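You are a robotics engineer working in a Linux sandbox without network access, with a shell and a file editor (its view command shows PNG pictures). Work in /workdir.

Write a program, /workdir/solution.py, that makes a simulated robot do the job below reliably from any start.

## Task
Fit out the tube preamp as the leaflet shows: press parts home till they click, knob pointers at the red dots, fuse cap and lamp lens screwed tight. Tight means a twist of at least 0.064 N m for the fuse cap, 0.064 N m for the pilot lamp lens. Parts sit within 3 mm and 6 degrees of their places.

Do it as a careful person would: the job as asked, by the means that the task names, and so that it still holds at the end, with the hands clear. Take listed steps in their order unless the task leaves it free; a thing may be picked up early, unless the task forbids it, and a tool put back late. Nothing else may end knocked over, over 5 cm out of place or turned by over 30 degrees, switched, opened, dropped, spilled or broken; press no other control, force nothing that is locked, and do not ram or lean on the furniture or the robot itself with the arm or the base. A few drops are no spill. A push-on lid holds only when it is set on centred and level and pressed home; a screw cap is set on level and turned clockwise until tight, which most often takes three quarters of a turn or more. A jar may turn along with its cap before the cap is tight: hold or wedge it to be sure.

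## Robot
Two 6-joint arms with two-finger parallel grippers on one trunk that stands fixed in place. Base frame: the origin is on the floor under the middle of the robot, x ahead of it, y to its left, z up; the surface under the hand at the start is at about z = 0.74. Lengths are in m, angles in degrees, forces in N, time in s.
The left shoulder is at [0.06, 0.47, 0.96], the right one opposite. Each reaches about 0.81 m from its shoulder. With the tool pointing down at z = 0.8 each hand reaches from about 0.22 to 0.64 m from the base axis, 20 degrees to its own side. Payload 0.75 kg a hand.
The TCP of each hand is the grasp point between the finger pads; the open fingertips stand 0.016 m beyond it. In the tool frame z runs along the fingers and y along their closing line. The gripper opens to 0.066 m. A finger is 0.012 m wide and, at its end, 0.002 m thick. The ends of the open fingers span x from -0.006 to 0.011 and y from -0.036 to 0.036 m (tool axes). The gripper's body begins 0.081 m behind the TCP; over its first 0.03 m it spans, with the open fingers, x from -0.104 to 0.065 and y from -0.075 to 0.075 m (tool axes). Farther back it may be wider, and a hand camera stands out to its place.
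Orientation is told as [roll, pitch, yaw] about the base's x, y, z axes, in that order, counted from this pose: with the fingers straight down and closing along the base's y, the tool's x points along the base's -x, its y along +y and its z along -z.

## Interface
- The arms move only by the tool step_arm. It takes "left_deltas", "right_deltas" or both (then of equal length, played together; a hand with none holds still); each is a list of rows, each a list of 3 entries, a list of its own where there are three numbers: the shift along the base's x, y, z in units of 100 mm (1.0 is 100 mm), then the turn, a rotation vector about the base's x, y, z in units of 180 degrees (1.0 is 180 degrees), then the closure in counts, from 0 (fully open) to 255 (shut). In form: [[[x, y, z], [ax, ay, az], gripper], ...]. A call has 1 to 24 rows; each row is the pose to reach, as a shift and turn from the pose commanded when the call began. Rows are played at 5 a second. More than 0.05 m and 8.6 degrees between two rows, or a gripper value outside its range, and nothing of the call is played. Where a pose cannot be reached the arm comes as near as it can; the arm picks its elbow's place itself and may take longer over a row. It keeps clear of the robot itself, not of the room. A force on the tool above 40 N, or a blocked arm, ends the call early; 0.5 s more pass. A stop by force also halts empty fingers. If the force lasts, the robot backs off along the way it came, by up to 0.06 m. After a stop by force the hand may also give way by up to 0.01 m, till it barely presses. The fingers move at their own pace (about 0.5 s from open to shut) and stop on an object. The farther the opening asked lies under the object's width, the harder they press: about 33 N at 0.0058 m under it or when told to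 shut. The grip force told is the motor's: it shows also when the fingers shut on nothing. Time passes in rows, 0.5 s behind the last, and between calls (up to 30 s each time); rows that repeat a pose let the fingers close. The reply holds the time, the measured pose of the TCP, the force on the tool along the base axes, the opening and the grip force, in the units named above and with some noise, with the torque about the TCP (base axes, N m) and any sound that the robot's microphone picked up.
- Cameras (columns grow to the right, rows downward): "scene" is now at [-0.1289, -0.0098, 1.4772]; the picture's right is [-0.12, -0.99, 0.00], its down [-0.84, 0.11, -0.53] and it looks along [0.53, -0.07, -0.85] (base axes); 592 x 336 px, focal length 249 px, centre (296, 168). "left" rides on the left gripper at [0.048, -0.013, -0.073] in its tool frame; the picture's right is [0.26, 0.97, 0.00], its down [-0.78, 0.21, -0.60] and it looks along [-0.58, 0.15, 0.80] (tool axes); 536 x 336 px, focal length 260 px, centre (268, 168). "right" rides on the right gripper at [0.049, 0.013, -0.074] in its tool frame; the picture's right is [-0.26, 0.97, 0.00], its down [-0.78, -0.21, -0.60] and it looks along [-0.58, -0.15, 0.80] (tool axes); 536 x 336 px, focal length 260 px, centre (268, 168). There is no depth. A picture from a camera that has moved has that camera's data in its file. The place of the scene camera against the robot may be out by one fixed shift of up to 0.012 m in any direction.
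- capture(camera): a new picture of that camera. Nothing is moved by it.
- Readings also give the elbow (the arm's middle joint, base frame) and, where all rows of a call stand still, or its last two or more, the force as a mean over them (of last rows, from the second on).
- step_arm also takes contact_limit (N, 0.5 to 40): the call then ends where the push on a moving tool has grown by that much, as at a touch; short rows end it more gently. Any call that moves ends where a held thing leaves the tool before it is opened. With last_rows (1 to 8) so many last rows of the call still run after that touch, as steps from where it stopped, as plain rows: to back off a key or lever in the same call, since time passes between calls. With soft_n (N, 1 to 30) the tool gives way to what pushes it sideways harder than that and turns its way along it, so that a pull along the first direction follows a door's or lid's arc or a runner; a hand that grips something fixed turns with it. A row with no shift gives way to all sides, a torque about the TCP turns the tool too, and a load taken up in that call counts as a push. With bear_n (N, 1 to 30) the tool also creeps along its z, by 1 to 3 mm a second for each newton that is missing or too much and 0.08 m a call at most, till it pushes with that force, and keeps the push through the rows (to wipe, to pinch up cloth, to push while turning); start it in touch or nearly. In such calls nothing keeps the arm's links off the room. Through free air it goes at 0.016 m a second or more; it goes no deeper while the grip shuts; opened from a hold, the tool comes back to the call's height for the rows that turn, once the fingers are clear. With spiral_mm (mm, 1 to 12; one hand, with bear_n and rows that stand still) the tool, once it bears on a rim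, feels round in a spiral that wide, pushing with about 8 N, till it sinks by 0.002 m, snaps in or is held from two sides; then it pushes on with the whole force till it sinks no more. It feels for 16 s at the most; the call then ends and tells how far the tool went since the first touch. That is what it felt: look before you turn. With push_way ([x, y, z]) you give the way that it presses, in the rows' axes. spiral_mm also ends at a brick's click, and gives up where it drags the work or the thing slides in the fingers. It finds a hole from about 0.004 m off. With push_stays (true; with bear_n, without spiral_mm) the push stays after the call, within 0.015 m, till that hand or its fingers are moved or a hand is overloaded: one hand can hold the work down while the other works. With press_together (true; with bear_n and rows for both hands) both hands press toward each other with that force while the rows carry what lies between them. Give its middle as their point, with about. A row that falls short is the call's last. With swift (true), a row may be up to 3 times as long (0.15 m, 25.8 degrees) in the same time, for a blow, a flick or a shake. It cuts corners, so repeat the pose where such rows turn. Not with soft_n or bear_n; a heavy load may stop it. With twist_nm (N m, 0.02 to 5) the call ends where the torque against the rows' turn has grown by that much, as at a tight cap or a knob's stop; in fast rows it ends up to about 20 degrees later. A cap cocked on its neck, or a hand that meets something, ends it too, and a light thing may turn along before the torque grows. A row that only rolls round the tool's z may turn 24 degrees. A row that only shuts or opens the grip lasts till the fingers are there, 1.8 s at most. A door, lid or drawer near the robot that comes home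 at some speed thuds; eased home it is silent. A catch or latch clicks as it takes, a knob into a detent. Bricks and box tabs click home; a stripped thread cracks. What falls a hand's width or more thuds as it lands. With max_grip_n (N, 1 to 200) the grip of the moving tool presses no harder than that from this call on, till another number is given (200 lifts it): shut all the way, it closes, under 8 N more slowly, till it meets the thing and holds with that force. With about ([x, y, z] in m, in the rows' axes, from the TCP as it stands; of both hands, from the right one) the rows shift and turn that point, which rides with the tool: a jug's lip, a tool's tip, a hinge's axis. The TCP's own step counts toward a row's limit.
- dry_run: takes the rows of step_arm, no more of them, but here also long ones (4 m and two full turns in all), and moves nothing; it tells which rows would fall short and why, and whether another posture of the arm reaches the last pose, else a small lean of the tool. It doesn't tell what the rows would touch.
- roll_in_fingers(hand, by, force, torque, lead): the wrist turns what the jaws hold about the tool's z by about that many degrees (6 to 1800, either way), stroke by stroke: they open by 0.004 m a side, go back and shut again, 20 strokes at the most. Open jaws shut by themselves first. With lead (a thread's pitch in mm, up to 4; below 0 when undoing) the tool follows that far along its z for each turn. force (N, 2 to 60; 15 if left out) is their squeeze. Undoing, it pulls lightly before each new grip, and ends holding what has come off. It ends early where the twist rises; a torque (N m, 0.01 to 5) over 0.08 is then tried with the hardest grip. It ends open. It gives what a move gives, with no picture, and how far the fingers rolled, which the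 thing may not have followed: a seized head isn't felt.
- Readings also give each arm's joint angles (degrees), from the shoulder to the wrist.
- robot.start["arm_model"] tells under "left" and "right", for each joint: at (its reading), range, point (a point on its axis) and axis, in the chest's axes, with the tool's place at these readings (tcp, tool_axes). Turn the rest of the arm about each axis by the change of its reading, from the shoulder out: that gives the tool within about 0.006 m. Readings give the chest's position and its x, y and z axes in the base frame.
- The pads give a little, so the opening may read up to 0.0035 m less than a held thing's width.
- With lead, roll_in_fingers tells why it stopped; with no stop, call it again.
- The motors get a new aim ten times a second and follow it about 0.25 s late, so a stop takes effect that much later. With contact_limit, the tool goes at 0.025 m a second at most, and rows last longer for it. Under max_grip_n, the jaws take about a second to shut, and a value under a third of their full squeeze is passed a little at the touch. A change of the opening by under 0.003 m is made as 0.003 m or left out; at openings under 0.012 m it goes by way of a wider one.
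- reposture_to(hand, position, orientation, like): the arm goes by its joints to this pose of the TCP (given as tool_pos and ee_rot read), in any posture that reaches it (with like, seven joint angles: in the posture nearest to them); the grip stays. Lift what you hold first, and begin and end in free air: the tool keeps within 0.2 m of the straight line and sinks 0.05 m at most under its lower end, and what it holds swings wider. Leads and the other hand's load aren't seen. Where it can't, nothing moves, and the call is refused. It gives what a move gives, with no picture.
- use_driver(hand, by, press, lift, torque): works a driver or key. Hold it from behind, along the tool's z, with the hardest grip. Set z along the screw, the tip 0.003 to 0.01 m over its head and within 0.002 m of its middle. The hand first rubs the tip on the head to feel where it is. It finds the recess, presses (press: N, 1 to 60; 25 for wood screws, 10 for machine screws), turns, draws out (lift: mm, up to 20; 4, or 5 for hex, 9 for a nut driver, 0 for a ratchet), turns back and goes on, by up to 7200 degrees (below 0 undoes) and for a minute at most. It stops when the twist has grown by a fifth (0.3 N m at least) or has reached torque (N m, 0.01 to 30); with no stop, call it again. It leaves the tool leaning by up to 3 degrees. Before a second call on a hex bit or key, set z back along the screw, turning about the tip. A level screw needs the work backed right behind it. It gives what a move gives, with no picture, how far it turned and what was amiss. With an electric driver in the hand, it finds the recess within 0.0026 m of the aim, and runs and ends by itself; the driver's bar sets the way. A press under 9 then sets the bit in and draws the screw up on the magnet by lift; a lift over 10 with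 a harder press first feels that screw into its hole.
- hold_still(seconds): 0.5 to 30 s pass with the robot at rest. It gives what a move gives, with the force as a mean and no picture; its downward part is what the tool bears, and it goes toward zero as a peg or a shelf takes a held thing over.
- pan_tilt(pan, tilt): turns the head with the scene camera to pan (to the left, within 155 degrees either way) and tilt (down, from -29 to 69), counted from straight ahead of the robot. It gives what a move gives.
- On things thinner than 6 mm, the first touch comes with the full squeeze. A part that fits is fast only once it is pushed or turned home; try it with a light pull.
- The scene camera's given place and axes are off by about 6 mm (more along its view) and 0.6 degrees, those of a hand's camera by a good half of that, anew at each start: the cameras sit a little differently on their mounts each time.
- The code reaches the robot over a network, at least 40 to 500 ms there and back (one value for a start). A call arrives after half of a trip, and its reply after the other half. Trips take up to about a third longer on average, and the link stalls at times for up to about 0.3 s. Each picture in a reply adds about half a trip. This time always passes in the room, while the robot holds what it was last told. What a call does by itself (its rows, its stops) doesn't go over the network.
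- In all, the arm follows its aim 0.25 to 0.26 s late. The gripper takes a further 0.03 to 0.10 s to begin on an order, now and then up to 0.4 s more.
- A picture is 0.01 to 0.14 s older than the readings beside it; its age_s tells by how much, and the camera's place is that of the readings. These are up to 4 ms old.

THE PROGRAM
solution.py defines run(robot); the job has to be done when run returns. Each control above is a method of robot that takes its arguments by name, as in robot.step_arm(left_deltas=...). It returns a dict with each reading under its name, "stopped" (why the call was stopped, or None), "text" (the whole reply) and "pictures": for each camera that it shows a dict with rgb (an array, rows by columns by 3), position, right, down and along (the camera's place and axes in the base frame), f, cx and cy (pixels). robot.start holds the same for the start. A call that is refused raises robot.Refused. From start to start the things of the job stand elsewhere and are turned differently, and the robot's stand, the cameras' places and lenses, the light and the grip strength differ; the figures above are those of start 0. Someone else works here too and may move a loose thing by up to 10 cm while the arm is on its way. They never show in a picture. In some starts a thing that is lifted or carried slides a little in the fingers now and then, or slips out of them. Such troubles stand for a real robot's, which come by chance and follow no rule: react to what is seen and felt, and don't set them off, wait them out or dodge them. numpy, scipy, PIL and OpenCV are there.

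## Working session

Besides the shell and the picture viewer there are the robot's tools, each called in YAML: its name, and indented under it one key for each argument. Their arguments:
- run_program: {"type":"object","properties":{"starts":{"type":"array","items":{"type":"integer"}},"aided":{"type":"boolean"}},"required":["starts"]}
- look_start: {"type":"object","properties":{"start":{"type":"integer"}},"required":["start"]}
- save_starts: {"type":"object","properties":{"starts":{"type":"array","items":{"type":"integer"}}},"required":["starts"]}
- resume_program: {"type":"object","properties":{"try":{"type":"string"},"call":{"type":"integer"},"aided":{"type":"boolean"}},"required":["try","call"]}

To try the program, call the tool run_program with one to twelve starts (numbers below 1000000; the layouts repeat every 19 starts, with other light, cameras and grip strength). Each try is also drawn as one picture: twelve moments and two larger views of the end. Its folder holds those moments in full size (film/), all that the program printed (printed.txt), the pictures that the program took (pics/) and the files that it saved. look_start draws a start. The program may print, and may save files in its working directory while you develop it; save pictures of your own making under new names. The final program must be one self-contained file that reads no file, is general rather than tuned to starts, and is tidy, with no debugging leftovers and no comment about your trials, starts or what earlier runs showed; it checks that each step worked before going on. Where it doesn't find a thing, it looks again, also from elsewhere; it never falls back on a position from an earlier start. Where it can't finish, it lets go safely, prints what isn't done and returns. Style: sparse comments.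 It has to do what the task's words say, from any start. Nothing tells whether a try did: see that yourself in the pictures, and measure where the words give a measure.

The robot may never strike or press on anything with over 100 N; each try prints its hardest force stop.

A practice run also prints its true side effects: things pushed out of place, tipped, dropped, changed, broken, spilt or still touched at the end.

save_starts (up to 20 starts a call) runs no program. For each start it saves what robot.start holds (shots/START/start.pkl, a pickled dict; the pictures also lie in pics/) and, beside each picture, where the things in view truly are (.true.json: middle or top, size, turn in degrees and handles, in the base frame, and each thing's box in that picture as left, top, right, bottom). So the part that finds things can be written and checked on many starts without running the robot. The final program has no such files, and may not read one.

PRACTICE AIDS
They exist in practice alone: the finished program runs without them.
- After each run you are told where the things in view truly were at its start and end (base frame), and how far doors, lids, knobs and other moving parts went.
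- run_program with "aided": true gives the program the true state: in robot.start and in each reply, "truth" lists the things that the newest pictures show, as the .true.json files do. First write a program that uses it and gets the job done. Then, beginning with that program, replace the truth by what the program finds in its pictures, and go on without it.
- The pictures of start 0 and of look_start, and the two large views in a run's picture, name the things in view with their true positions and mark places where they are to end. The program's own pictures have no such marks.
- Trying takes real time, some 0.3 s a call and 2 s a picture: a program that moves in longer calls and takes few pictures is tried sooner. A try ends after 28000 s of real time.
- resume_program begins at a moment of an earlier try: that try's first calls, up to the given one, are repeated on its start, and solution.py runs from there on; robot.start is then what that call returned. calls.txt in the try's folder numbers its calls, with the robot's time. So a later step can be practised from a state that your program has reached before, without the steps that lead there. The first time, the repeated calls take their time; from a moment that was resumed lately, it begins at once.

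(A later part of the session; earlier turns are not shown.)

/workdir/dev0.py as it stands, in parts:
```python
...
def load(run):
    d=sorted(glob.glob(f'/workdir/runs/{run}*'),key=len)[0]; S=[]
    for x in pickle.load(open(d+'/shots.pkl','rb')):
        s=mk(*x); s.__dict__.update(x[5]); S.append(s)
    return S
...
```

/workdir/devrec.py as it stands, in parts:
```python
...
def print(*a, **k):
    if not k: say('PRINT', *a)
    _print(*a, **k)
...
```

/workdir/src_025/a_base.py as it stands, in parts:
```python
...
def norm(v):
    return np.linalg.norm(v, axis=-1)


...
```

```bash
cd /workdir && python3 - <<'F'
import json,glob
for n in (0,3,5,9):
    fs=glob.glob(f'shots/{n}/pics/*scene*.true.json')
    d=json.load(open(fs[0]))
    things=d if isinstance(d,list) else d.get('things',d)
    print(n)
    for t in things:
        print('  ',{k:t[k] for k in t if k in('name','turn','turn_deg','yaw')} if 0 else {k:v for k,v in t.items() if k not in ('box','handles')}) if n==0 else None
    print([(t['name'][:12],t.get('turn')) for t in things])
F
diff src_022/g_job.py src/g_job.py | head -330
```

```text
0
   {'name': 'preamp chassis', 'centre': [0.519, 0.061, 0.808], 'size': [0.32, 0.19, 0.112], 'yaw': -91.0, 'tilt': 0, 'foot_top_z': [0.752, 0.864]}
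   {'name': 'small vacuum tube', 'centre': [0.484, 0.361, 0.788], 'size': [0.021, 0.021, 0.058], 'yaw': -91.0, 'tilt': 0, 'foot_top_z': [0.759, 0.817]}
   {'name': 'tube shield', 'centre': [0.666, -0.157, 0.783], 'size': [0.026, 0.025, 0.063], 'yaw': -91.0, 'tilt': 0, 'foot_top_z': [0.752, 0.815]}
   {'name': 'small vacuum tube', 'centre': [0.483, 0.296, 0.788], 'size': [0.021, 0.021, 0.058], 'yaw': -91.0, 'tilt': 0, 'foot_top_z': [0.759, 0.817]}
   {'name': 'tube shield', 'centre': [0.665, -0.217, 0.783], 'size': [0.026, 0.025, 0.063], 'yaw': -91.0, 'tilt': 0, 'foot_top_z': [0.752, 0.815]}
   {'name': 'small vacuum tube', 'centre': [0.544, 0.36, 0.788], 'size': [0.021, 0.021, 0.058], 'yaw': -91.0, 'tilt': 0, 'foot_top_z': [0.759, 0.817]}
   {'name': 'tube shield', 'centre': [0.604, -0.156, 0.783], 'size': [0.026, 0.025, 0.063], 'yaw': -91.0, 'tilt': 0, 'foot_top_z': [0.752, 0.815]}
   {'name': 'small vacuum tube', 'centre': [0.543, 0.295, 0.788], 'size': [0.021, 0.021, 0.058], 'yaw': -91.0, 'tilt': 0, 'foot_top_z': [0.759, 0.817]}
   {'name': 'tube shield', 'centre': [0.603, -0.216, 0.783], 'size': [0.026, 0.025, 0.063], 'yaw': -91.0, 'tilt': 0, 'foot_top_z': [0.752, 0.815]}
   {'name': 'input transformer', 'centre': [0.614, 0.364, 0.788], 'size': [0.036, 0.036, 0.059], 'yaw': -91.0, 'tilt': 0, 'foot_top_z': [0.759, 0.818]}
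   {'name': 'input transformer', 'centre': [0.613, 0.289, 0.788], 'size': [0.036, 0.036, 0.059], 'yaw': -91.0, 'tilt': 0, 'foot_top_z': [0.759, 0.818]}
   {'name': 'large rectifier tube', 'centre': [0.676, 0.326, 0.8], 'size': [0.032, 0.032, 0.082], 'yaw': -91.0, 'tilt': 0, 'foot_top_z': [0.759, 0.84]}
   {'name': 'gain knob', 'centre': [0.531, -0.155, 0.761], 'size': [0.032, 0.032, 0.019], 'yaw': -91.0, 'tilt': 0, 'foot_top_z': [0.752, 0.771]}
   {'name': 'level knob', 'centre': [0.53, -0.215, 0.761], 'size': [0.028, 0.028, 0.019], 'yaw': -91.0, 'tilt': 0, 'foot_top_z': [0.752, 0.771]}
   {'name': 'gain knob', 'centre': [0.466, -0.154, 0.761], 'size': [0.032, 0.032, 0.019], 'yaw': -91.0, 'tilt': 0, 'foot_top_z': [0.752, 0.771]}
   {'name': 'level knob', 'centre': [0.465, -0.214, 0.761], 'size': [0.028, 0.028, 0.019], 'yaw': -91.0, 'tilt': 0, 'foot_top_z': [0.752, 0.771]}
[('preamp chass', None), ('small vacuum', None), ('tube shield', None), ('small vacuum', None), ('tube shield', None), ('small vacuum', None), ('tube shield', None), ('small vacuum', None), ('tube shield', None), ('input transf', None), ('input transf', None), ('large rectif', None), ('gain knob', None), ('level knob', None), ('gain knob', None), ('level knob', None)]
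3
[('preamp chass', None), ('small vacuum', None), ('tube shield', None), ('small vacuum', None), ('tube shield', None), ('small vacuum', None), ('tube shield', None), ('small vacuum', None), ('tube shield', None), ('input transf', None), ('input transf', None), ('large rectif', None), ('gain knob', None), ('level knob', None), ('gain knob', None), ('level knob', None)]
5
[('preamp chass', None), ('small vacuum', None), ('tube shield', None), ('small vacuum', None), ('tube shield', None), ('small vacuum', None), ('tube shield', None), ('small vacuum', None), ('tube shield', None), ('input transf', None), ('input transf', None), ('large rectif', None), ('gain knob', None), ('level knob', None), ('gain knob', None), ('level knob', None)]
9
[('preamp chass', None), ('small vacuum', None), ('tube shield', None), ('small vacuum', None), ('tube shield', None), ('small vacuum', None), ('tube shield', None), ('small vacuum', None), ('tube shield', None), ('input transf', None), ('input transf', None), ('large rectif', None), ('gain knob', None), ('level knob', None), ('gain knob', None), ('level knob', None)]
22c22,23
<         self.bias = np.eye(4)
---
>         self.bias, self.dropped = np.eye(4), False
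>         self.first_shots, self.compared = {}, {}
92c93,94
<         arm = self.arm
---
>         """Looks at a point, from farther off than asked where the hand would have no room."""
>         arm, hand = self.arm, hand_points(OPEN)
95c97,100
<         goal = pose(R, target - distance * leaning(heading, 90 - rise)[:, 2] - R @ arm.mount[:3, 3])
---
>         for away in distance + np.arange(0, 0.15, 0.015):
>             goal = arm.lifted(pose(R, target - away * leaning(heading, 90 - rise)[:, 2] - R @ arm.mount[:3, 3]), 0)
>             if clearance(apply(goal, hand), self.parts) > 12 * MM:
>                 break
97c102
<         self.travel(arm.lifted(goal, 0))
---
>         self.travel(goal)
106a112,118
>         return shots
> 
>     def free_ground(self, spots, level):
>         """Those of the spots where a loose part could be at that level, within reach."""
>         spots = spots[np.minimum(*[arm.distance(spots) for arm in self.arms]) < 0.79] + UP * level
>         spots = spots[(np.abs(spots[:, :2]) < BLOCKS[0, 1, :2]).all(1) == (level == PLATE)]
>         return spots[clearance(spots[:, None] + UP * 0.01, self.parts) > 8 * MM] if len(spots) else spots
110,113c122
<                       or likeness(shots, part.kind, shifted(part.pose, grid(3 * MM, MM)), 1.2).max() > 0.25]
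<         spots = middle + grid(0.18, 3 * MM)
<         spots = spots[np.minimum(*[arm.distance(spots) for arm in self.arms]) < 0.79]
<         inside = (np.abs(spots[:, :2]) < BLOCKS[0, 1, :2]).all(1)
---
>                       or likeness(shots, part.looks, shifted(part.pose, grid(3 * MM, MM)), 1.2).max() > 0.25]
117,118c126
<             free = (inside == (level == PLATE)) & (clearance(spots[:, None] + UP * (level + 0.01), self.parts) > 8 * MM)
<             poses = shifted(np.eye(4), spots[free] + UP * level)
---
>             poses = shifted(np.eye(4), self.free_ground(middle + grid(0.18, 3 * MM), level))
120c128
<                       for kind in KINDS if wanted[kind] and free.any()
---
>                       for kind in KINDS if wanted[kind] and len(poses)
140c148
<             self.take_stock(arm, AREAS[0] * [1, arm.sign, 1])
---
>             self.first_shots[arm] = self.take_stock(arm, AREAS[0] * [1, arm.sign, 1])
143,144c151,153
<         """Looks for missing parts: where one was lost, then beside the chassis, then farther off."""
<         places = [(arm, area * [1, arm.sign, 1]) for area in AREAS for arm in (self.arm, self.other(self.arm))]
---
>         """Looks for missing parts: where one was lost, beside the chassis, and farther off."""
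>         arms = [self.arm, self.other(self.arm)] if self.lost is None else self.nearest_arms(self.lost)
>         places = [(arm, area * [1, arm.sign, 1], area[1] == AREAS[0, 1]) for area in AREAS for arm in arms]
146c155
<             places.insert(0, (self.nearest_arms(self.lost)[0], self.lost * [1, 1, 0]))
---
>             places.insert(2 * self.dropped, (arms[0], self.lost * [1, 1, 0], False))
148,149c157,163
<         for hard_to_see, (arm, middle) in product((None, kind), places):
<             self.take_stock(arm, middle, hard_to_see)
---
>         for hard_to_see, (arm, middle, as_at_first) in product((None, kind), places):
>             known = list(self.parts)
>             shots = self.take_stock(arm, middle, hard_to_see)
>             if as_at_first:
>                 self.compared[arm] = list(map(Shot.compare, shots, self.first_shots[arm]))
>             if self.dropped or (hard_to_see and self.missing(kind)):
>                 self.seek_fallen(kind, shots, middle, known)
152a167,205
>     def changed(self, points):
>         """Which of the points are not known to look as they did at the start."""
>         votes = np.zeros(len(points))
>         for shot in sum(self.compared.values(), []):
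>             uv = shot.project(points)
>             votes += shot.shows(uv) * (shot.sample(uv, shot.fresh, cv2.INTER_NEAREST) - 0.5)
>         return votes >= 0
> 
>     def seek_fallen(self, kind, shots, middle, known):
>         """Goes near to whatever could be a part that has fallen, even if it seemed to stand."""
>         places = [part.pose for part in self.parts if part.kind is kind and part not in known]
>         self.parts = [part for part in self.parts if part.kind is not kind or part in known]
>         spots = np.concatenate([self.free_ground(middle + grid(0.21, 6 * MM), z) for z in (TABLE, MAT, RACK, PLATE)])
>         fallen = search_fallen(shots, kind, spots[self.changed(spots + UP * kind.radius)], 6)
>         places += [T for score, T in fallen if score > 0.25 and self.changed((T @ kind.middle)[None, :3, 3])]
>         places = oracle(self, kind, places, fallen)  #dev
>         seen = []
>         for point in (apply(T, UP * kind.height / 2) for T in places):
>             if self.missing(kind) and all(norm(point - other) > 0.025 for other in seen):
>                 seen.append(point)
>                 self.examine(kind, point)
> 
>     def examine(self, kind, point):
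>         """Looks at a point from near by, and notes the part that stands or lies there."""
>         self.use(self.nearest_arms(point)[0])
>         tag('examine')  #dev
>         shots = [self.view(point, 0.18, rise, turn) for rise, turn in ((70, 0), (55, 55), (55, -55))]
>         spots = np.concatenate([self.free_ground(point * [1, 1, 0] + grid(0.021, 3 * MM), level)
>                                 for level in (TABLE, MAT, HOLES, RACK, PLATE)])
>         spots = spots[np.abs(spots[:, 2] - point[2]) < kind.height]
>         standing = search(shots, kind, shifted(np.eye(4), spots), 1) if len(spots) else []
>         fits = [(score + 0.04, T) for score, T in standing] + search_fallen(shots, kind, spots, 2)
>         for score, T in sorted(fits, key=lambda fit: -fit[0]):
>             middle = apply(T, [UP * kind.height / 2])
>             say('examined %.2f' % score, middle[0] / MM, 'h%.0f l%.0f' % bearings(T), truth_of(self, kind, T))  #dev
>             if score > 0.33 and clearance(middle, self.parts) > 4 * MM:
>                 T = pose(None, T[:3, 3]) if upright(T) else T
>                 return self.parts.append(Part(kind, with_pointer(shots[0], kind, T), score))
> 
157,158c210,211
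<         self.load = None
<         raise Mishap(f'a {part.kind.name} {why}')
---
>         self.dropped, self.load = self.dropped or bool(self.load), None
>         raise Mishap(f'the {part.kind.name} {why}')
162c215
<         shot, kind = self.look(), part.kind
---
>         shot, kind, looks = self.look(), part.kind, part.looks
165c218
<             shift, share = fit_outline([*earlier, shot], kind.shape, T, 2 * MM, (6, 4, 3, 2))
---
>             shift, share = fit_outline([*earlier, shot], looks.shape, T, 2 * MM, (6, 4, 3, 2))
167c220
<             return share + likeness([shot], kind, T[None], 1.5)[0] - 8 * norm((T - part.pose)[:3, 3]), T
---
>             return share + likeness([shot], looks, T[None], 1.5)[0] - 8 * norm((T - part.pose)[:3, 3]), T
169c222
<         rough = search([shot], kind, shifted(part.pose, grid(span, 1.5 * MM)), 1)
---
>         rough = search([shot], looks, shifted(part.pose, grid(span, 1.5 * MM)), 1)
172c225
<         if merit < 0.66:
---
>         if merit < (0.66 if upright(T) else 0.5):
212c265
<         kind, planned = part.kind, part.pose[:3, 3]
---
>         kind, planned = part.kind, part.pose
217c270
<             return pose(None, part.pose[:3, 3] - planned) @ grasp
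---
>             return pose(None, (part.pose - planned)[:3, 3]) @ grasp
227c280
<             if norm(part.pose[:3, 3] - planned) > 7 * MM:
---
>             if norm((part.pose - planned)[:3, 3]) > 7 * MM or norm(rotvec(part.pose @ inv(planned))) > 20 * DEG:
265c318
<         return goal @ pose(rot(UP * DEG * (0 if keyed else yaw_of(put @ self.held @ inv(goal))))) @ inv(self.held)
---
>         return goal @ pose(rot(UP * DEG * (0 if keyed else yaw_of(inv(goal) @ put @ self.held)))) @ inv(self.held)
286c339,340
<         part.pose = pose(rot(UP * yaw_of(self.tool @ self.held) * DEG), np.r_[self.foot[:2], goal[2, 3]])
---
>         R = (self.tool @ self.held)[:3, :3]
>         part.pose = pose(turn_between(R[:, 2], goal[:3, 2]) @ R, np.r_[self.foot[:2], goal[2, 3]])
294,295c348,349
<         """Stands the load on the table in front of the chassis."""
<         arm = self.arm
---
>         """Puts the load on the table in front of the chassis, standing if the grip allows it."""
>         arm, kind, lean = self.arm, self.load.kind, tilt_of(self.held)
297,298c351,357
<         goals = [(pose(None, (*spot, TABLE)), pose(leaning(arm.heading(spot) + aside, max(tilt_of(self.held), 5))))
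<                  for aside in (0, -25, 25, -50, 50) for spot in self.free_spots(self.load)]
---
>         goals = []
>         for aside, spot in product((0, -25, 25, -50, 50), self.free_spots(self.load)):
>             heading = arm.heading(spot) + aside
>             if lean < 55:
>                 goals.append((pose(None, (*spot, TABLE)), pose(leaning(heading, max(lean, 5)))))
>             else:
>                 goals += [(lying(kind, spot, heading + turn), pose(leaning(heading, 0))) for turn in (0, 180)]
300a360,374
>     def stand_up(self, part):
>         """Stands a fallen part in front of the chassis. If it lies badly for that, it is first laid down there."""
>         spots = [(spot + [0.02, 0], self.nearest_arms(np.r_[spot, TABLE])[0]) for spot in self.free_spots(part)]
>         standing = [pose(rot(UP * turn * DEG), (*spot, TABLE)) for spot, _ in spots for turn in range(0, 360, 20)]
>         across = [lying(part.kind, spot, arm.heading(spot) - 95 * arm.sign) for spot, arm in spots]
>         for goals, arm in product((standing, across), self.nearest_arms(part.pose[:3, 3])):
>             move = plan_righting(arm, part, goals, self.others(part), self.setbacks)
>             if move:
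>                 if self.take(move):
>                     self.set_down(move.goal, move.put)
>                     if upright(part.pose):
>                         part.pose = pose(None, part.pose[:3, 3])
>                 return
>         self.lose(part, 'lies where no hand can take it')
> 
472a547,549
>         for part in loose:
>             if not upright(part.pose):
>                 return self.stand_up(part)
```

```bash
cd /workdir && cat devrec.py sect.py st.py lg.sh dev0.py ed.py; ls runs | sed 's/_start.*//' | uniq -c
```

```text
# ---- dev recorder
import pickle, traceback, time
T0 = time.time(); META = open('meta.pkl', 'wb')
np.set_printoptions(precision=1, suppress=True, linewidth=220, floatmode='fixed')
REC = dict(shots=[], tag='', step='', truth=None, t=0, log=[], job=None)
LOG = open('log.txt', 'w')
def say(*a): print('%4.0f %-12s' % (REC['t'], REC['step'] + ':' + REC['tag']), *a, file=LOG, flush=True)
_print = print
def print(*a, **k):
    if not k: say('PRINT', *a)
    _print(*a, **k)
def tag(t): REC['tag'] = t
def step(seat): REC['step'] = seat.kind.name.split()[-1][:5] + ' ' + seat.name.replace(' ', '')[:6]; REC['tag'] = ''; say('wall %.0f' % (time.time() - T0))
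def describe(move): return REC['job'].arm.side + ' ' + ' '.join('%s h%.0f t%.0f' % ((T[:3, 3] / MM).round().astype(int), yaw_of(T[:3, :3] @ TOOL_DOWN), tilt_of(T)) for T in move)
_look, _note, _send, _init = Arm.look, Arm.note, Arm.send, Job.__init__
def look(self):
    s = _look(self); j = REC['job']
    pickle.dump((None, s.focal, s.centre, s.camera, np.packbits(s.free > 0), dict(true=true_frame(self), tag=REC['tag'], step=REC['step'], side=self.side, model=s.camera.copy(), tool=self.tool, width=self.width, t=REC['t'], chassis=self.chassis, truth=REC['truth'],
        held=j.held.copy() if j.load else None, parts=[(p.kind.name, p.pose.copy(), p.seated, p is j.load) for p in j.parts])), META); META.flush(); return s
STD = ('time_s', 'left_', 'right_', 'chest', 'head pan', 'left joints', 'right joints', 'stops so', 'picture', 'camera')
def note(self, reply):
    _note(self, reply); self.raw = np.radians(reply[self.side + '_joint angles'])[Chain.JOINTS]; REC['t'] = reply['time_s']
    if reply.get('truth') is not None and reply.get('pictures'): REC['truth'] = reply['truth']
    h = ' / '.join(l for l in reply['text'].split('\n') if l.strip() and not l.startswith(STD))
    if h and (self.stopped or reply.get('heard') or not reply.get('pictures')): say('   >>', h.replace('; the commanded pose is now the measured one', ';=').replace('it sank and bears again, or is held from two sides', 'sank')[:300])
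def send(self, aims, then=None, **o):
    q0 = self.q; r = _send(self, aims, then, **o)
    REC['log'].append(dict(side=self.side, tag=REC['step'] + ':' + REC['tag'], t=REC['t'], q0=q0, aims=np.array(aims if len(aims) else [self.aim]), raw=self.raw, q=self.q, drag=self.drag.copy(), trim=self.trim.copy(), F=self.force, M=self.torque, tool=self.tool, w=self.width)); return r
def init(self, robot): REC['job'] = self; _init(self, robot)
Arm.look, Arm.note, Arm.send, Job.__init__ = look, note, send, init
def dump():
    pickle.dump(REC['log'], open('log.pkl', 'wb')); pickle.dump(REC.get('extra'), open('extra.pkl', 'wb'))
def true_frame(arm):
    for t in (REC['truth'] or []) + ([] if 'frame' in REC else list(arm.robot.start.get('truth') or [])):
        if 'chassis' in t['name']: REC['frame'] = pose(rot(UP * (t['yaw'] + 90) * DEG), (t['centre'][0], t['centre'][1], .802))
    return REC.get('frame', arm.chassis)
def truth_of(job, kind, T):
    W = true_frame(job.arm); p = apply(T, UP * kind.height / 2); o = []
    for t in REC['truth'] or []:
        c = apply(inv(W), t['centre'])
        if kind.name.split()[-1][:4] in t['name'] and ('shield' in t['name']) == (kind is SHIELD) and norm(c - p) < .025:
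            o.append('| err %s yaw %.0f tilt %s' % ((p - c) / MM, t['yaw'] + 90 - rotvec(W)[2] / DEG, t['tilt']))
    return ' '.join(o)
def final_truth(job):
    job.robot.capture(camera='scene'); _print('end at %.0f s' % REC['t'])

_travel = Job.travel
def travel(self, goal):
    if self.load and 'drop' in REC:
        frac = REC.pop('drop'); arm = self.arm; f = arm.follow
        def follow(path, *a, **k):
            f(path[:max(1, int(frac * len(path)))]); say('DROP at', self.foot / MM); arm.send([], self.load.kind.width + .012); arm.send([], 0); return False
        arm.follow = follow
        try: return _travel(self, goal)
        finally: del arm.follow
    return _travel(self, goal)
Job.travel = travel
def tell_truth(job):
    W = true_frame(job.arm)
    for t in REC['truth'] or []:
        if t.get('tilt', 0) > 8: say('TRUE', t['name'], apply(inv(W), t['centre']) / MM, 'tilt', t['tilt'], 'yaw', t['yaw'])
def oracle(job, kind, places, fallen):
    W = true_frame(job.arm); true = []
    for t in REC['truth'] or []:
        if kind.name.split()[-1][:4] in t['name'].replace('rectifier tube', 'rectifier').replace('fuse cap', 'cap') and ('shield' in t['name']) == (kind is SHIELD) and t['tilt'] > 8:
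            true.append(apply(inv(W), t['centre'])); say('TRUE', t['name'], true[-1] / MM, 'tilt', t['tilt'])
    say('places', ' '.join('%s%s' % ((apply(T, UP * kind.height / 2) / MM).round().astype(int), '*' * any(norm(apply(T, UP * kind.height / 2) - c) < .015 for c in true)) for T in places), np.array([100 * s for s, _ in fallen]).round())
    return places
_stock, _fit = Job.take_stock, Job.fit
def take_stock(self, *a):
    REC['stocks'] = REC.get('stocks', 0) + 1
    if REC['stocks'] > REC.get('most', 99): raise Trouble('dev: too many stock takings')
    return _stock(self, *a)
def fit(self, seat):
    REC['stocks'] = 0; REC['most'] = 4 if 'drop' in REC else 99
    return _fit(self, seat)
Job.take_stock, Job.fit = take_stock, fit
def run(robot):
    key = round(robot.start['left_tool_pos'][0] * 1e4 + robot.start['right_tool_pos'][1] * 1e4)
    n, which = min(PLAN.items(), key=lambda e: abs(KEYS[e[0]] - key))
    if abs(KEYS[n] - key) > 1: n, which = -1, list(range(18))
    say('start', n, which)
    try:
        job = Job(robot); job.look_around()
        if 'all' in which: which = list(range(18))
        for k in which:
            if isinstance(k, int):
                try: job.fit(SEATS[k])
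                except Trouble as why:
                    print('GAVE UP', why)
                    if job.load: job.free_hand()
            else:
                what, j, REC['drop'] = k
                if what == 'fit':
                    try: job.fit(SEATS[j])
                    except Trouble as why:
                        print('GAVE UP', why)
                        if job.load: job.free_hand()
                    continue
                step(SEATS[j])
                try:
                    for _ in range(3):
                        if 'drop' in REC: job.bring(SEATS[j])
                except Trouble as why:
                    say('why', why)
                    try:
                        job.free_hand()
                        if job.lost is not None: job.take_stock(job.nearest_arms(job.lost)[0], job.lost * [1, 1, 0])
                    except Trouble as why: say('why2', why)
                    job.lost = None; tell_truth(job)
                REC.pop('drop', None)
        job.park(); final_truth(job)
    except Exception: print(traceback.format_exc())
    finally: say('wall %.0f' % (time.time() - T0)); dump()
import sys,glob,re,collections
rows=collections.OrderedDict()
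runs=sorted(glob.glob('runs/%s_*'%sys.argv[1]),key=lambda r:int(r.split('start')[1]))
for run in runs:
    for l in open(run+'/log.txt'):
        m=re.match(r'\s*(\d+) (\w+ \w+):(\w*)\s+(.*)',l)
        if not m: continue
        d=rows.setdefault(m[2],{}).setdefault(run,collections.Counter()); t=m[4]
        for k,p in (('g','grasp error'),('l','lowered'),('p','pressed'),('s','stroke'),('r','relay'),('S','>> heard: snap')):
            if t.startswith(p): d[k]+=1
print(' '*13+' '.join('%-9s'%r.split('start')[1] for r in runs))
for n,r in rows.items():
    print('%-12s'%n,' '.join('%-9s'%(lambda d:'%d/%d%s%s%s'%(d['g']-d['r'],d['l']-d['r'],' p%d'%d['p'] if d['p'] else '',' s%d'%d['s'] if d['s'] else '',' r%d'%d['r'] if d['r']>1 else ''))(r.get(x,collections.Counter())) for x in runs))
#!/bin/bash
# lg.sh run [regex to drop]
sed -e 's/bias \[0.0 0.0 0.0\] //; s/  */ /g; s/\[ /[/g; s/-0\.0/0/g; s/0\.0/0/g; s/(right hand)//; s/(left hand)//; s/the force on the tool passed its limit/LIMIT/; s/(the readings are from after the stop)//' /workdir/runs/$1/log.txt | grep -Ev "${2:-zzz}" | cut -c1-${3:-170}
import pickle,sys,json,glob,os
_f=sorted(glob.glob('/workdir/src/[a-y]_*.py'))
exec(compile(''.join(open(f).read() for f in _f),'all','exec'))
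from mont import mont
from scipy.optimize import least_squares
np.set_printoptions(precision=2,suppress=True,linewidth=200)
def crop(sh,X,half,size=300,gamma=1,flip=True):
    """upright crop around point X; returns image and mapping"""
    c=sh.project(np.array(X,float)); u=sh.project(np.array(X)+UP*.002)-c
    d=norm(np.array(X)-sh.camera[:3,3]); k=size/2/(half*sh.focal/d)
    a=np.arctan2(u[0],-u[1]) if flip and norm(u)>.3 else 0
    A=k*np.array([[np.cos(a),np.sin(a)],[-np.sin(a),np.cos(a)]]); M=np.c_[A,size/2-A@c]
    im=cv2.warpAffine((255*(sh.rgb/255)**gamma)[...,::-1],M,(size,size),flags=cv2.INTER_CUBIC).clip(0,255).astype(np.uint8)
    return np.ascontiguousarray(im),lambda uv: uv@A.T+M[:,2]
def dots(im,uv,col=(0,0,255),r=1):
    for p in uv.reshape(-1,2):
        if np.abs(p).max()<5000: cv2.circle(im,(int(p[0]*16),int(p[1]*16)),int(r*16),col,-1,cv2.LINE_AA,4)
def fit_rim(shots,x,y,z,r,halves='nf',reach=(3,2,1.5,1.2),minel=.35,fix=()):
    v=np.array([x,y,z,r],float)
    for R in reach:
        O=[]
        for sh in shots:
            if unit(sh.camera[:3,3]-v[:3]*MM)[2]<minel: continue
            own,uv,n=[a[0] for a in Shape([],[(0,v[3],halves)]).drawn(sh,pose(None,v[:3]*MM)[None])]
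            s,g=nearest_edges(sh,uv,n,R); ok=g>10
            if ok.sum()>=3: O.append((sh,own[ok]/v[3],(uv+s[:,None,None]*n)[ok],n[ok]))
        v0=v.copy()
        f=lambda v: np.concatenate([((sh.project(o*v[3]+v[:3]*MM)-uv)*n).sum(-1).mean(1) for sh,o,uv,n in O]+[(v-v0)*[100*(i in fix) for i in range(4)]])
        s=least_squares(f,v,loss='cauchy',f_scale=.25); v=s.x
    return v,len(O),np.median(np.abs(s.fun)).round(2)
def mk(rgb,f,c,cam,free,*a):
    s=Shot(dict(rgb=rgb,f=f,cx=c[0]+.5,cy=c[1]+.5),cam); s.free=np.float32(free); return s
def load(run):
    d=sorted(glob.glob(f'/workdir/runs/{run}*'),key=len)[0]; S=[]
    for x in pickle.load(open(d+'/shots.pkl','rb')):
        s=mk(*x); s.__dict__.update(x[5]); S.append(s)
    return S
def bgr(s,mask=False): return np.ascontiguousarray((s.rgb+(mask*60*(1-s.free[...,None])*[0,0,1]))[...,::-1].clip(0,255)).astype(np.uint8)
def load2(run,pick=lambda i:True):
    d=sorted(glob.glob(f'/workdir/runs/{run}*'),key=len)[0]; S=[]
    P=sorted(glob.glob(d+'/pics/*.png'),key=lambda p:int(os.path.basename(p).split('_')[0]))[3:]
    P=[p for p in P if 'scene' not in p]
    f=open(d+'/meta.pkl','rb'); A=[]
    try:
        while 1:
            x=pickle.load(f); A+=x if isinstance(x,list) else [x]
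    except Exception: pass
    for k,(x,p) in enumerate(zip(A,P)):
        x[5]['k']=k
        if pick(x[5]):
            s=mk(cv2.imread(p)[...,::-1],x[1],x[2],x[3],np.unpackbits(x[4]).reshape(336,-1)); s.__dict__.update(x[5]); S.append(s)
    return S
def remask(s):
    s.free[:]=1; mount=inv(s.tool)@s.model
    for side in (-1,1) if s.width>15*MM else ():
        c=(FINGER.reshape(-1,3)+[0,s.width/2,0])*[1,side,1]
        cv2.fillConvexPoly(s.free,cv2.convexHull(np.int32(s.project(c,mount))),0.)
def true_of(s,kind,T):
    W=s.__dict__.get('true',s.chassis); p=apply(T,UP*kind.height/2); best=None
    for t in s.truth or []:
        c=apply(inv(W),t['centre'])
        if kind.name.split()[-1][:4] in t['name'].replace('rectifier tube','rectifier') and ('shield' in t['name'])==(kind is SHIELD) and norm(c-p)<.025 and (best is None or norm(c-p)<norm(best[0]-p)): best=(c,t['tilt'],t['yaw'])
    return best
def unpack(d):
    s=Shot.__new__(Shot); s.__dict__.update(d); s.rgb=np.float32(s.rgb); s.free=np.ones(s.rgb.shape[:2],np.float32); s.blurs={}; s.camera=s.model.copy(); remask(s); return s
KIND={k.name:k for k in KINDS}
def runs(n): return sorted((os.path.basename(r) for r in glob.glob(f'/workdir/runs/{n}_*')),key=lambda r:int(r.split('start')[1]))
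def load3(run,pick=lambda i:True):
    """shots with the camera corrected as the job did"""
    B=pickle.load(open(f'/workdir/runs/{run}/bias.pkl','rb')); S=load2(run+'/'[:0],pick)
    for s in S:
        s.bias=B.get(s.k,np.eye(4)); s.camera=s.bias@s.model; s.hand=s.bias@s.tool
    return S
def sub(f,a,b):
    s=open(f).read(); assert s.count(a)>=1,(f,a); open(f,'w').write(s.replace(a,b))
def between(f,a,b,new):
    s=open(f).read(); i=s.index(a); j=s.index(b,i); open(f,'w').write(s[:i]+new+s[j:])
A,B,C,E,P,J='src/d_arm.py','src/b_see.py','src/c_fit.py','src/e_cell.py','src/f_plan.py','src/g_job.py'
      1 002
      1 003
      1 004
      3 005
      1 006
      1 007
      2 008
      2 009
      2 010
      2 011
      5 012
      2 013
      2 014
      6 015
      2 016
      1 017
      1 018
      8 019
     12 020
     12 021
     12 022
      8 024
      6 025
      1 026
      1 027
```

```bash
cd /workdir && cat > t60.py <<'F'
import pickle,glob,sys,numpy as np
def metas(d):
    f=open(d+'/meta.pkl','rb'); A=[]
    try:
        while 1:
            x=pickle.load(f); A+=x if isinstance(x,list) else [x]
    except Exception: pass
    return [x[5] for x in A]
for d in sorted(glob.glob('runs/%s_*'%sys.argv[1]),key=lambda r:int(r.split('start')[1])):
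    try: M=metas(d)
    except Exception as e: print(d,e); continue
    if not any(m['truth'] for m in M): print(d,'unaided'); continue
    out=[]
    for name,y in (('V4',-22),('V3',28),('V2',78),('V1',128)):
        seq=[]
        for m in M:
            if m['step']!='shiel '+name or not m['truth']: continue
            W=m['true']; yaw0=np.degrees(np.arctan2(W[1,0],W[0,0])); tcp=(W@m['tool'])[:3,3]
            c=[t for t in m['truth'] if 'shield' in t['name']]
            if not c: continue
            t=min(c,key=lambda t:np.linalg.norm(np.array(t['centre'])-tcp))
            seq.append('%s%d'%(m['tag'][:1],round((t['yaw']+90-yaw0+180)%360-180)))
        out.append(' '.join(seq))
    print(d[5:],' | '.join(out))
F
python3 t60.py 020; python3 t60.py 021
```

```text
020_start1 s0 s0 s0 s0 s0 s0 s0 s0 p0 a0 s-1 h19 p19 a19 s19 h36 d36 a39 p39 a39 | p0 a0 s0 h3 p4 a4 a4 s3 h23 d19 a17 p17 a17 | p0 a0 s0 h39 p39 a39 s39 h52 d52 a52 p52 a52 | p0 a0 s0 h19 p20 a20 s20 h39 d39 a36 p36 a36
020_start4 s0 s0 s0 s0 s0 s0 s0 s0 p0 a0 s0 h17 p17 a17 s17 h32 d32 a36 p36 a36 | p0 a0 a0 s0 h-2 p-2 a-2 a-2 s-3 h14 d15 a16 p16 a16 | p0 a0 a0 s0 h37 p37 a37 s36 h58 d58 a58 p58 a58 | p0 a0 a0 a0 a0 p0 p0 p0 a0 s-1 h17 p17 a17 a17 s18 h44 d44 a42 p42 a42
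020_start21 s0 s0 s0 s0 s0 s0 s0 s0 p0 a0 a0 s0 h18 p18 a18 s18 h35 d35 a35 p35 a35 | p0 a0 a0 a0 s1 h-1 p-1 a-1 a-1 a-1 s-1 h18 d18 a24 p24 a24 | p0 a0 s0 h38 p38 a38 s37 h60 d60 a60 p60 a60 | p0 a0 s0 h18 p18 a18 s18 h36 d36 a33 p33 a33
020_start22 s0 s0 s0 s0 s0 s0 s0 s0 s0 s0 s0 s0 p0 a0 a0 s0 h27 p27 a27 s29 h45 d45 a45 p45 a45 | p0 a0 s1 h-2 p-1 a-1 s-2 h17 d16 a18 p18 a18 | p0 a0 s1 h38 p38 a38 s38 h61 d60 a63 p63 a63 | p0 a0 a0 s0 h17 p17 p17 a17 s17 h34 d35 a34 p34 a34
020_start24 s0 s0 s0 s0 s0 s0 s0 s0 p0 a0 s0 h18 p18 a18 s18 h34 d35 a22 p22 a22 | p0 a0 s0 h0 p0 a0 s0 h20 d17 a18 p18 a18 | p0 a0 s1 h39 p39 a39 s39 h62 d62 a69 p69 a69 | p0 a0 a0 s0 h18 p18 a18 s19 h36 d36 a32 p32 a32
020_start25 s0 s0 s0 s0 s0 s0 s0 s0 p0 a0 a0 s0 h19 p18 a18 s18 h36 d36 a37 p37 a37 | p0 a0 s0 h-1 p2 a2 s0 h21 d21 a20 p20 a20 | p0 a0 s0 h39 p39 a39 s38 h63 d51 a46 p46 a46 | p0 a0 a0 a0 s-1 h9 p8 a8 s8 h26 d26 a27 p27 a27
020_start26 s0 s0 s0 s0 s0 s0 s0 s0 p0 a0 s0 h19 p19 a19 s20 h38 d38 a37 p37 a37 | p0 a0 a0 s0 h0 p2 a2 a2 a2 s-1 h20 d19 a22 p22 a22 | p0 a0 s0 h40 p40 a40 s39 h64 d64 a64 p64 a64 | p0 a0 s-1 h8 p8 a8 s8 h27 d27 a35 p35 a35
020_start27 s0 s0 s0 s0 s0 s0 s0 s0 s0 s0 s0 s0 p0 a0 s0 h27 d27 a27 p27 a27 | p0 a0 a0 s0 h-11 p-11 a-11 s-9 h9 d9 a11 p11 a11 |  | 
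020_start28 s0 s0 s0 s0 s0 s0 s0 s0 p0 a0 s0 h22 p22 a22 s23 h42 d42 a42 p42 a42 | p0 a0 s1 h5 p6 a6 s6 h28 d28 a29 p29 a29 | p0 a0 s0 h43 p43 a43 s42 h69 d70 a78 p78 a78 | p0 a0 a0 s-1 h12 p11 a11 s11 h32 d33 a33 p33 a33
020_start29 s0 s0 s0 s0 s0 s0 s0 s0 p0 a0 s0 h4 p4 a4 s4 h12 d11 a11 p11 a11 | p0 a0 a0 s0 h1 p2 a2 a2 s1 h24 d23 a26 p26 a26 | p0 a0 s1 h42 p42 a42 a42 s42 h59 d58 a58 p58 a58 | p0 a0 s0 h11 p11 a11 s11 h32 d33 a25 p25 a25
020_start30 s0 s0 s0 s0 s0 s0 s0 s0 p0 a0 a0 s0 h4 p4 a4 s4 h20 d21 a21 p21 a21 | p0 a0 s0 h7 p7 a7 s6 h26 d26 a26 p26 a26 | p0 a0 s0 h39 p39 a39 s38 h61 d61 a61 p61 a61 | p0 a0 s0 h18 p18 a18 s18 h37 d37 a39 p39 a40
020_start31 s0 s0 s0 s0 s0 s0 s0 s0 p0 a0 s0 h22 p22 a22 s23 h42 d42 a42 p42 a43 | p0 a0 a0 s1 h4 p4 a4 s3 h26 d26 a26 p26 a26 | p0 a0 s0 h42 p43 a43 s42 h68 d69 a68 p68 a68 | p0 a0 a0 s-1 h11 p11 a11 s11 h33 d33 a33 p33 a33
021_start22 s0 s0 s0 s0 s0 s0 s0 s0 p0 a0 s0 h27 p27 a27 s28 h44 d44 a45 p45 a45 | p0 a0 s3 h-1 p0 a0 s-4 h15 d15 a12 p12 a12 | p0 a0 s1 h38 p37 a37 s37 h60 d60 a60 p60 a60 | p0 a0 s0 h16 p15 a15 a15 a15 a15 p15 a15 a15 a15 a15 p15 a15 a15 a15 a15 p15 a15 a15 a15 a15 p15 a15 a15 a15 a15 p15 a15 a15 a15 a15 p15 a15 a15 a15 a15 p15 a15 a15 a15 a15 p15 a15 a15 a15 a15 p15 a15 a15 a15 a15 p15 a15 a15 a15 a15 p15 a15 a15 a15 a15 p15 a15 a15 a15 a15
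021_start27 s0 s0 s0 s0 s0 s0 s0 s0 p0 a0 s0 h27 d27 a27 p27 a27 | p0 a0 s0 h1 p1 a1 s1 h19 d18 a21 p21 a21 | p0 a0 s1 h30 p30 a30 s30 h51 d51 a52 p52 a52 | p0 a0 a0 a0 s-1 h8 p8 a8 s8 h33 d33 a33 p33 a33
021_start32 s0 s0 s0 s0 s0 s0 s0 s0 p0 a0 s0 h18 p18 a18 s19 h26 d26 a24 p24 a24 | p0 a0 s0 h-1 p-1 a-1 s-1 h19 d19 a19 p19 a19 | p0 a0 s0 h39 p38 a38 s38 h62 d62 a60 p60 a60 | p0 a0 s0 h18 p18 a18 s19 h37 d37 a37 p37 a37
021_start33 s0 s0 s0 s0 s0 s0 s0 s0 p0 a0 s0 h20 p19 a19 a19 s20 h36 d37 a37 p37 a37 | p0 a0 s1 h1 p2 a2 a2 s-1 h18 d17 a19 p19 a20 | p0 a0 s1 h40 p41 a41 s40 h64 d64 a64 p64 a64 | p0 a0 a0 s0 h20 p20 a20 s20 h38 d39 a35 p35 a35
021_start34 s0 s0 s0 s0 s0 s0 s0 s0 p0 a0 s0 h21 p20 a20 s21 h40 d40 a41 p41 a41 | p0 a0 a0 s0 h1 p1 a1 s1 h22 d22 a22 p22 a22 | p0 a0 s0 h42 p41 a41 s41 h67 d66 a66 p66 a66 | p0 a0 s0 h20 p21 a21 s21 h42 d42 a42 p42 a42
021_start35 s0 s0 s0 s0 s0 s0 s0 s0 p0 s0 s0 s0 s0 s0 s0 s0 s0 p0 s0 s0 s0 s0 s0 s0 s0 s0 s0 s0 s0 s0 p0 a0 a0 s0 h39 p39 a39 s39 h56 d55 a55 p55 a55 | p0 a0 s1 h0 p0 a0 a0 a0 a0 s-2 h18 d18 a13 p13 a13 | p0 a0 s1 h41 p40 a40 s40 h64 d64 a65 p65 a65 | p0 a0 a0 s0 h19 p19 a19 s19 h37 d37 a37 p37 a37
021_start36 s0 s0 s0 s0 s0 s0 s0 s0 p0 a0 a0 s0 h27 p27 a27 s28 h43 d43 a43 p43 a43 | p0 a0 s0 h-2 p-2 a-2 s-3 h15 d15 a10 p10 a10 | p0 a0 s0 h38 p37 a37 s37 h58 d58 a58 p58 a58 | p0 a0 s0 h17 p16 a16 s16 h42 d43 a42 p42 a42
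021_start37 s0 s0 s0 s0 s0 s0 s0 s0 p0 s0 s0 s0 s0 s0 s0 s0 s0 s0 s0 s0 s0 p0 a0 s0 h17 p17 a17 s17 h35 d35 a36 p36 a36 | p0 a0 s-2 h4 p4 a4 s3 h24 d24 a28 p28 a28 | p0 a0 s0 h39 p39 a39 s38 h62 d62 a63 p63 a63 | p0 a0 s-1 h17 p17 a17 s17 h36 d36 a36 p36 a36
021_start38 s0 s0 s0 s0 s0 s0 s0 s0 p0 a0 s0 h21 p21 a21 s22 h48 d48 a49 p49 a49 | p0 a0 s1 h4 p4 a4 s4 h26 d25 a25 p25 a25 | p0 a0 s0 h41 p42 a42 s41 h53 d53 a53 p53 a53 | p0 a0 a0 s-1 h10 p11 a11 s11 h30 d21 a21 p21 a21
021_start39 s0 s0 s0 s0 s0 s0 s0 s0 p0 a0 s0 h19 p19 a19 s19 h36 d37 a37 p37 a37 | p0 a0 s0 h-1 p0 a0 s0 h20 d20 a20 p20 a20 | p0 a0 a0 s0 h40 p39 a39 s39 h63 d63 a65 p65 a65 | p0 a0 s0 h19 p19 a19 s19 h38 d38 a38 p38 a38
021_start40 s0 s0 s0 s0 s0 s0 s0 s0 p0 s0 s0 s0 s0 s0 s0 s0 s0 s0 s0 s0 s0 p0 a0 s0 h18 p18 a18 s19 h35 d35 a36 p36 a36 | p0 a0 s4 h2 p2 a2 s1 h20 d17 a20 p20 a20 | p0 a0 a0 s0 h38 p38 a38 s38 h61 d61 a55 p55 a55 | p0 a0 a0 s0 h18 p18 a18 a18 s18 h36 d36 a36 p36 a36
021_start42 s0 s0 s0 s0 s0 s0 s0 s0 p0 s0 s0 s0 s0 s0 s0 s0 s0 p0 s0 s0 s0 s0 s0 s0 s0 s0 p0 s0 s0 s0 s0 s0 s0 s0 s0 p0 s0 s0 s0 s0 s0 s0 s0 s0 s0 s0 s0 s0 p0 a0 a0 s-1 h27 p27 a27 s27 h31 d31 a31 p31 a31 | p0 a0 a0 s0 h3 p4 a4 s3 h20 d21 a25 p25 a25 | p0 a0 s0 h38 p38 a38 s37 h58 d58 a58 p58 a58 | p0 a0 s0 h18 p18 p18 a18 s19 h45 d45 a45 p45 a45
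```

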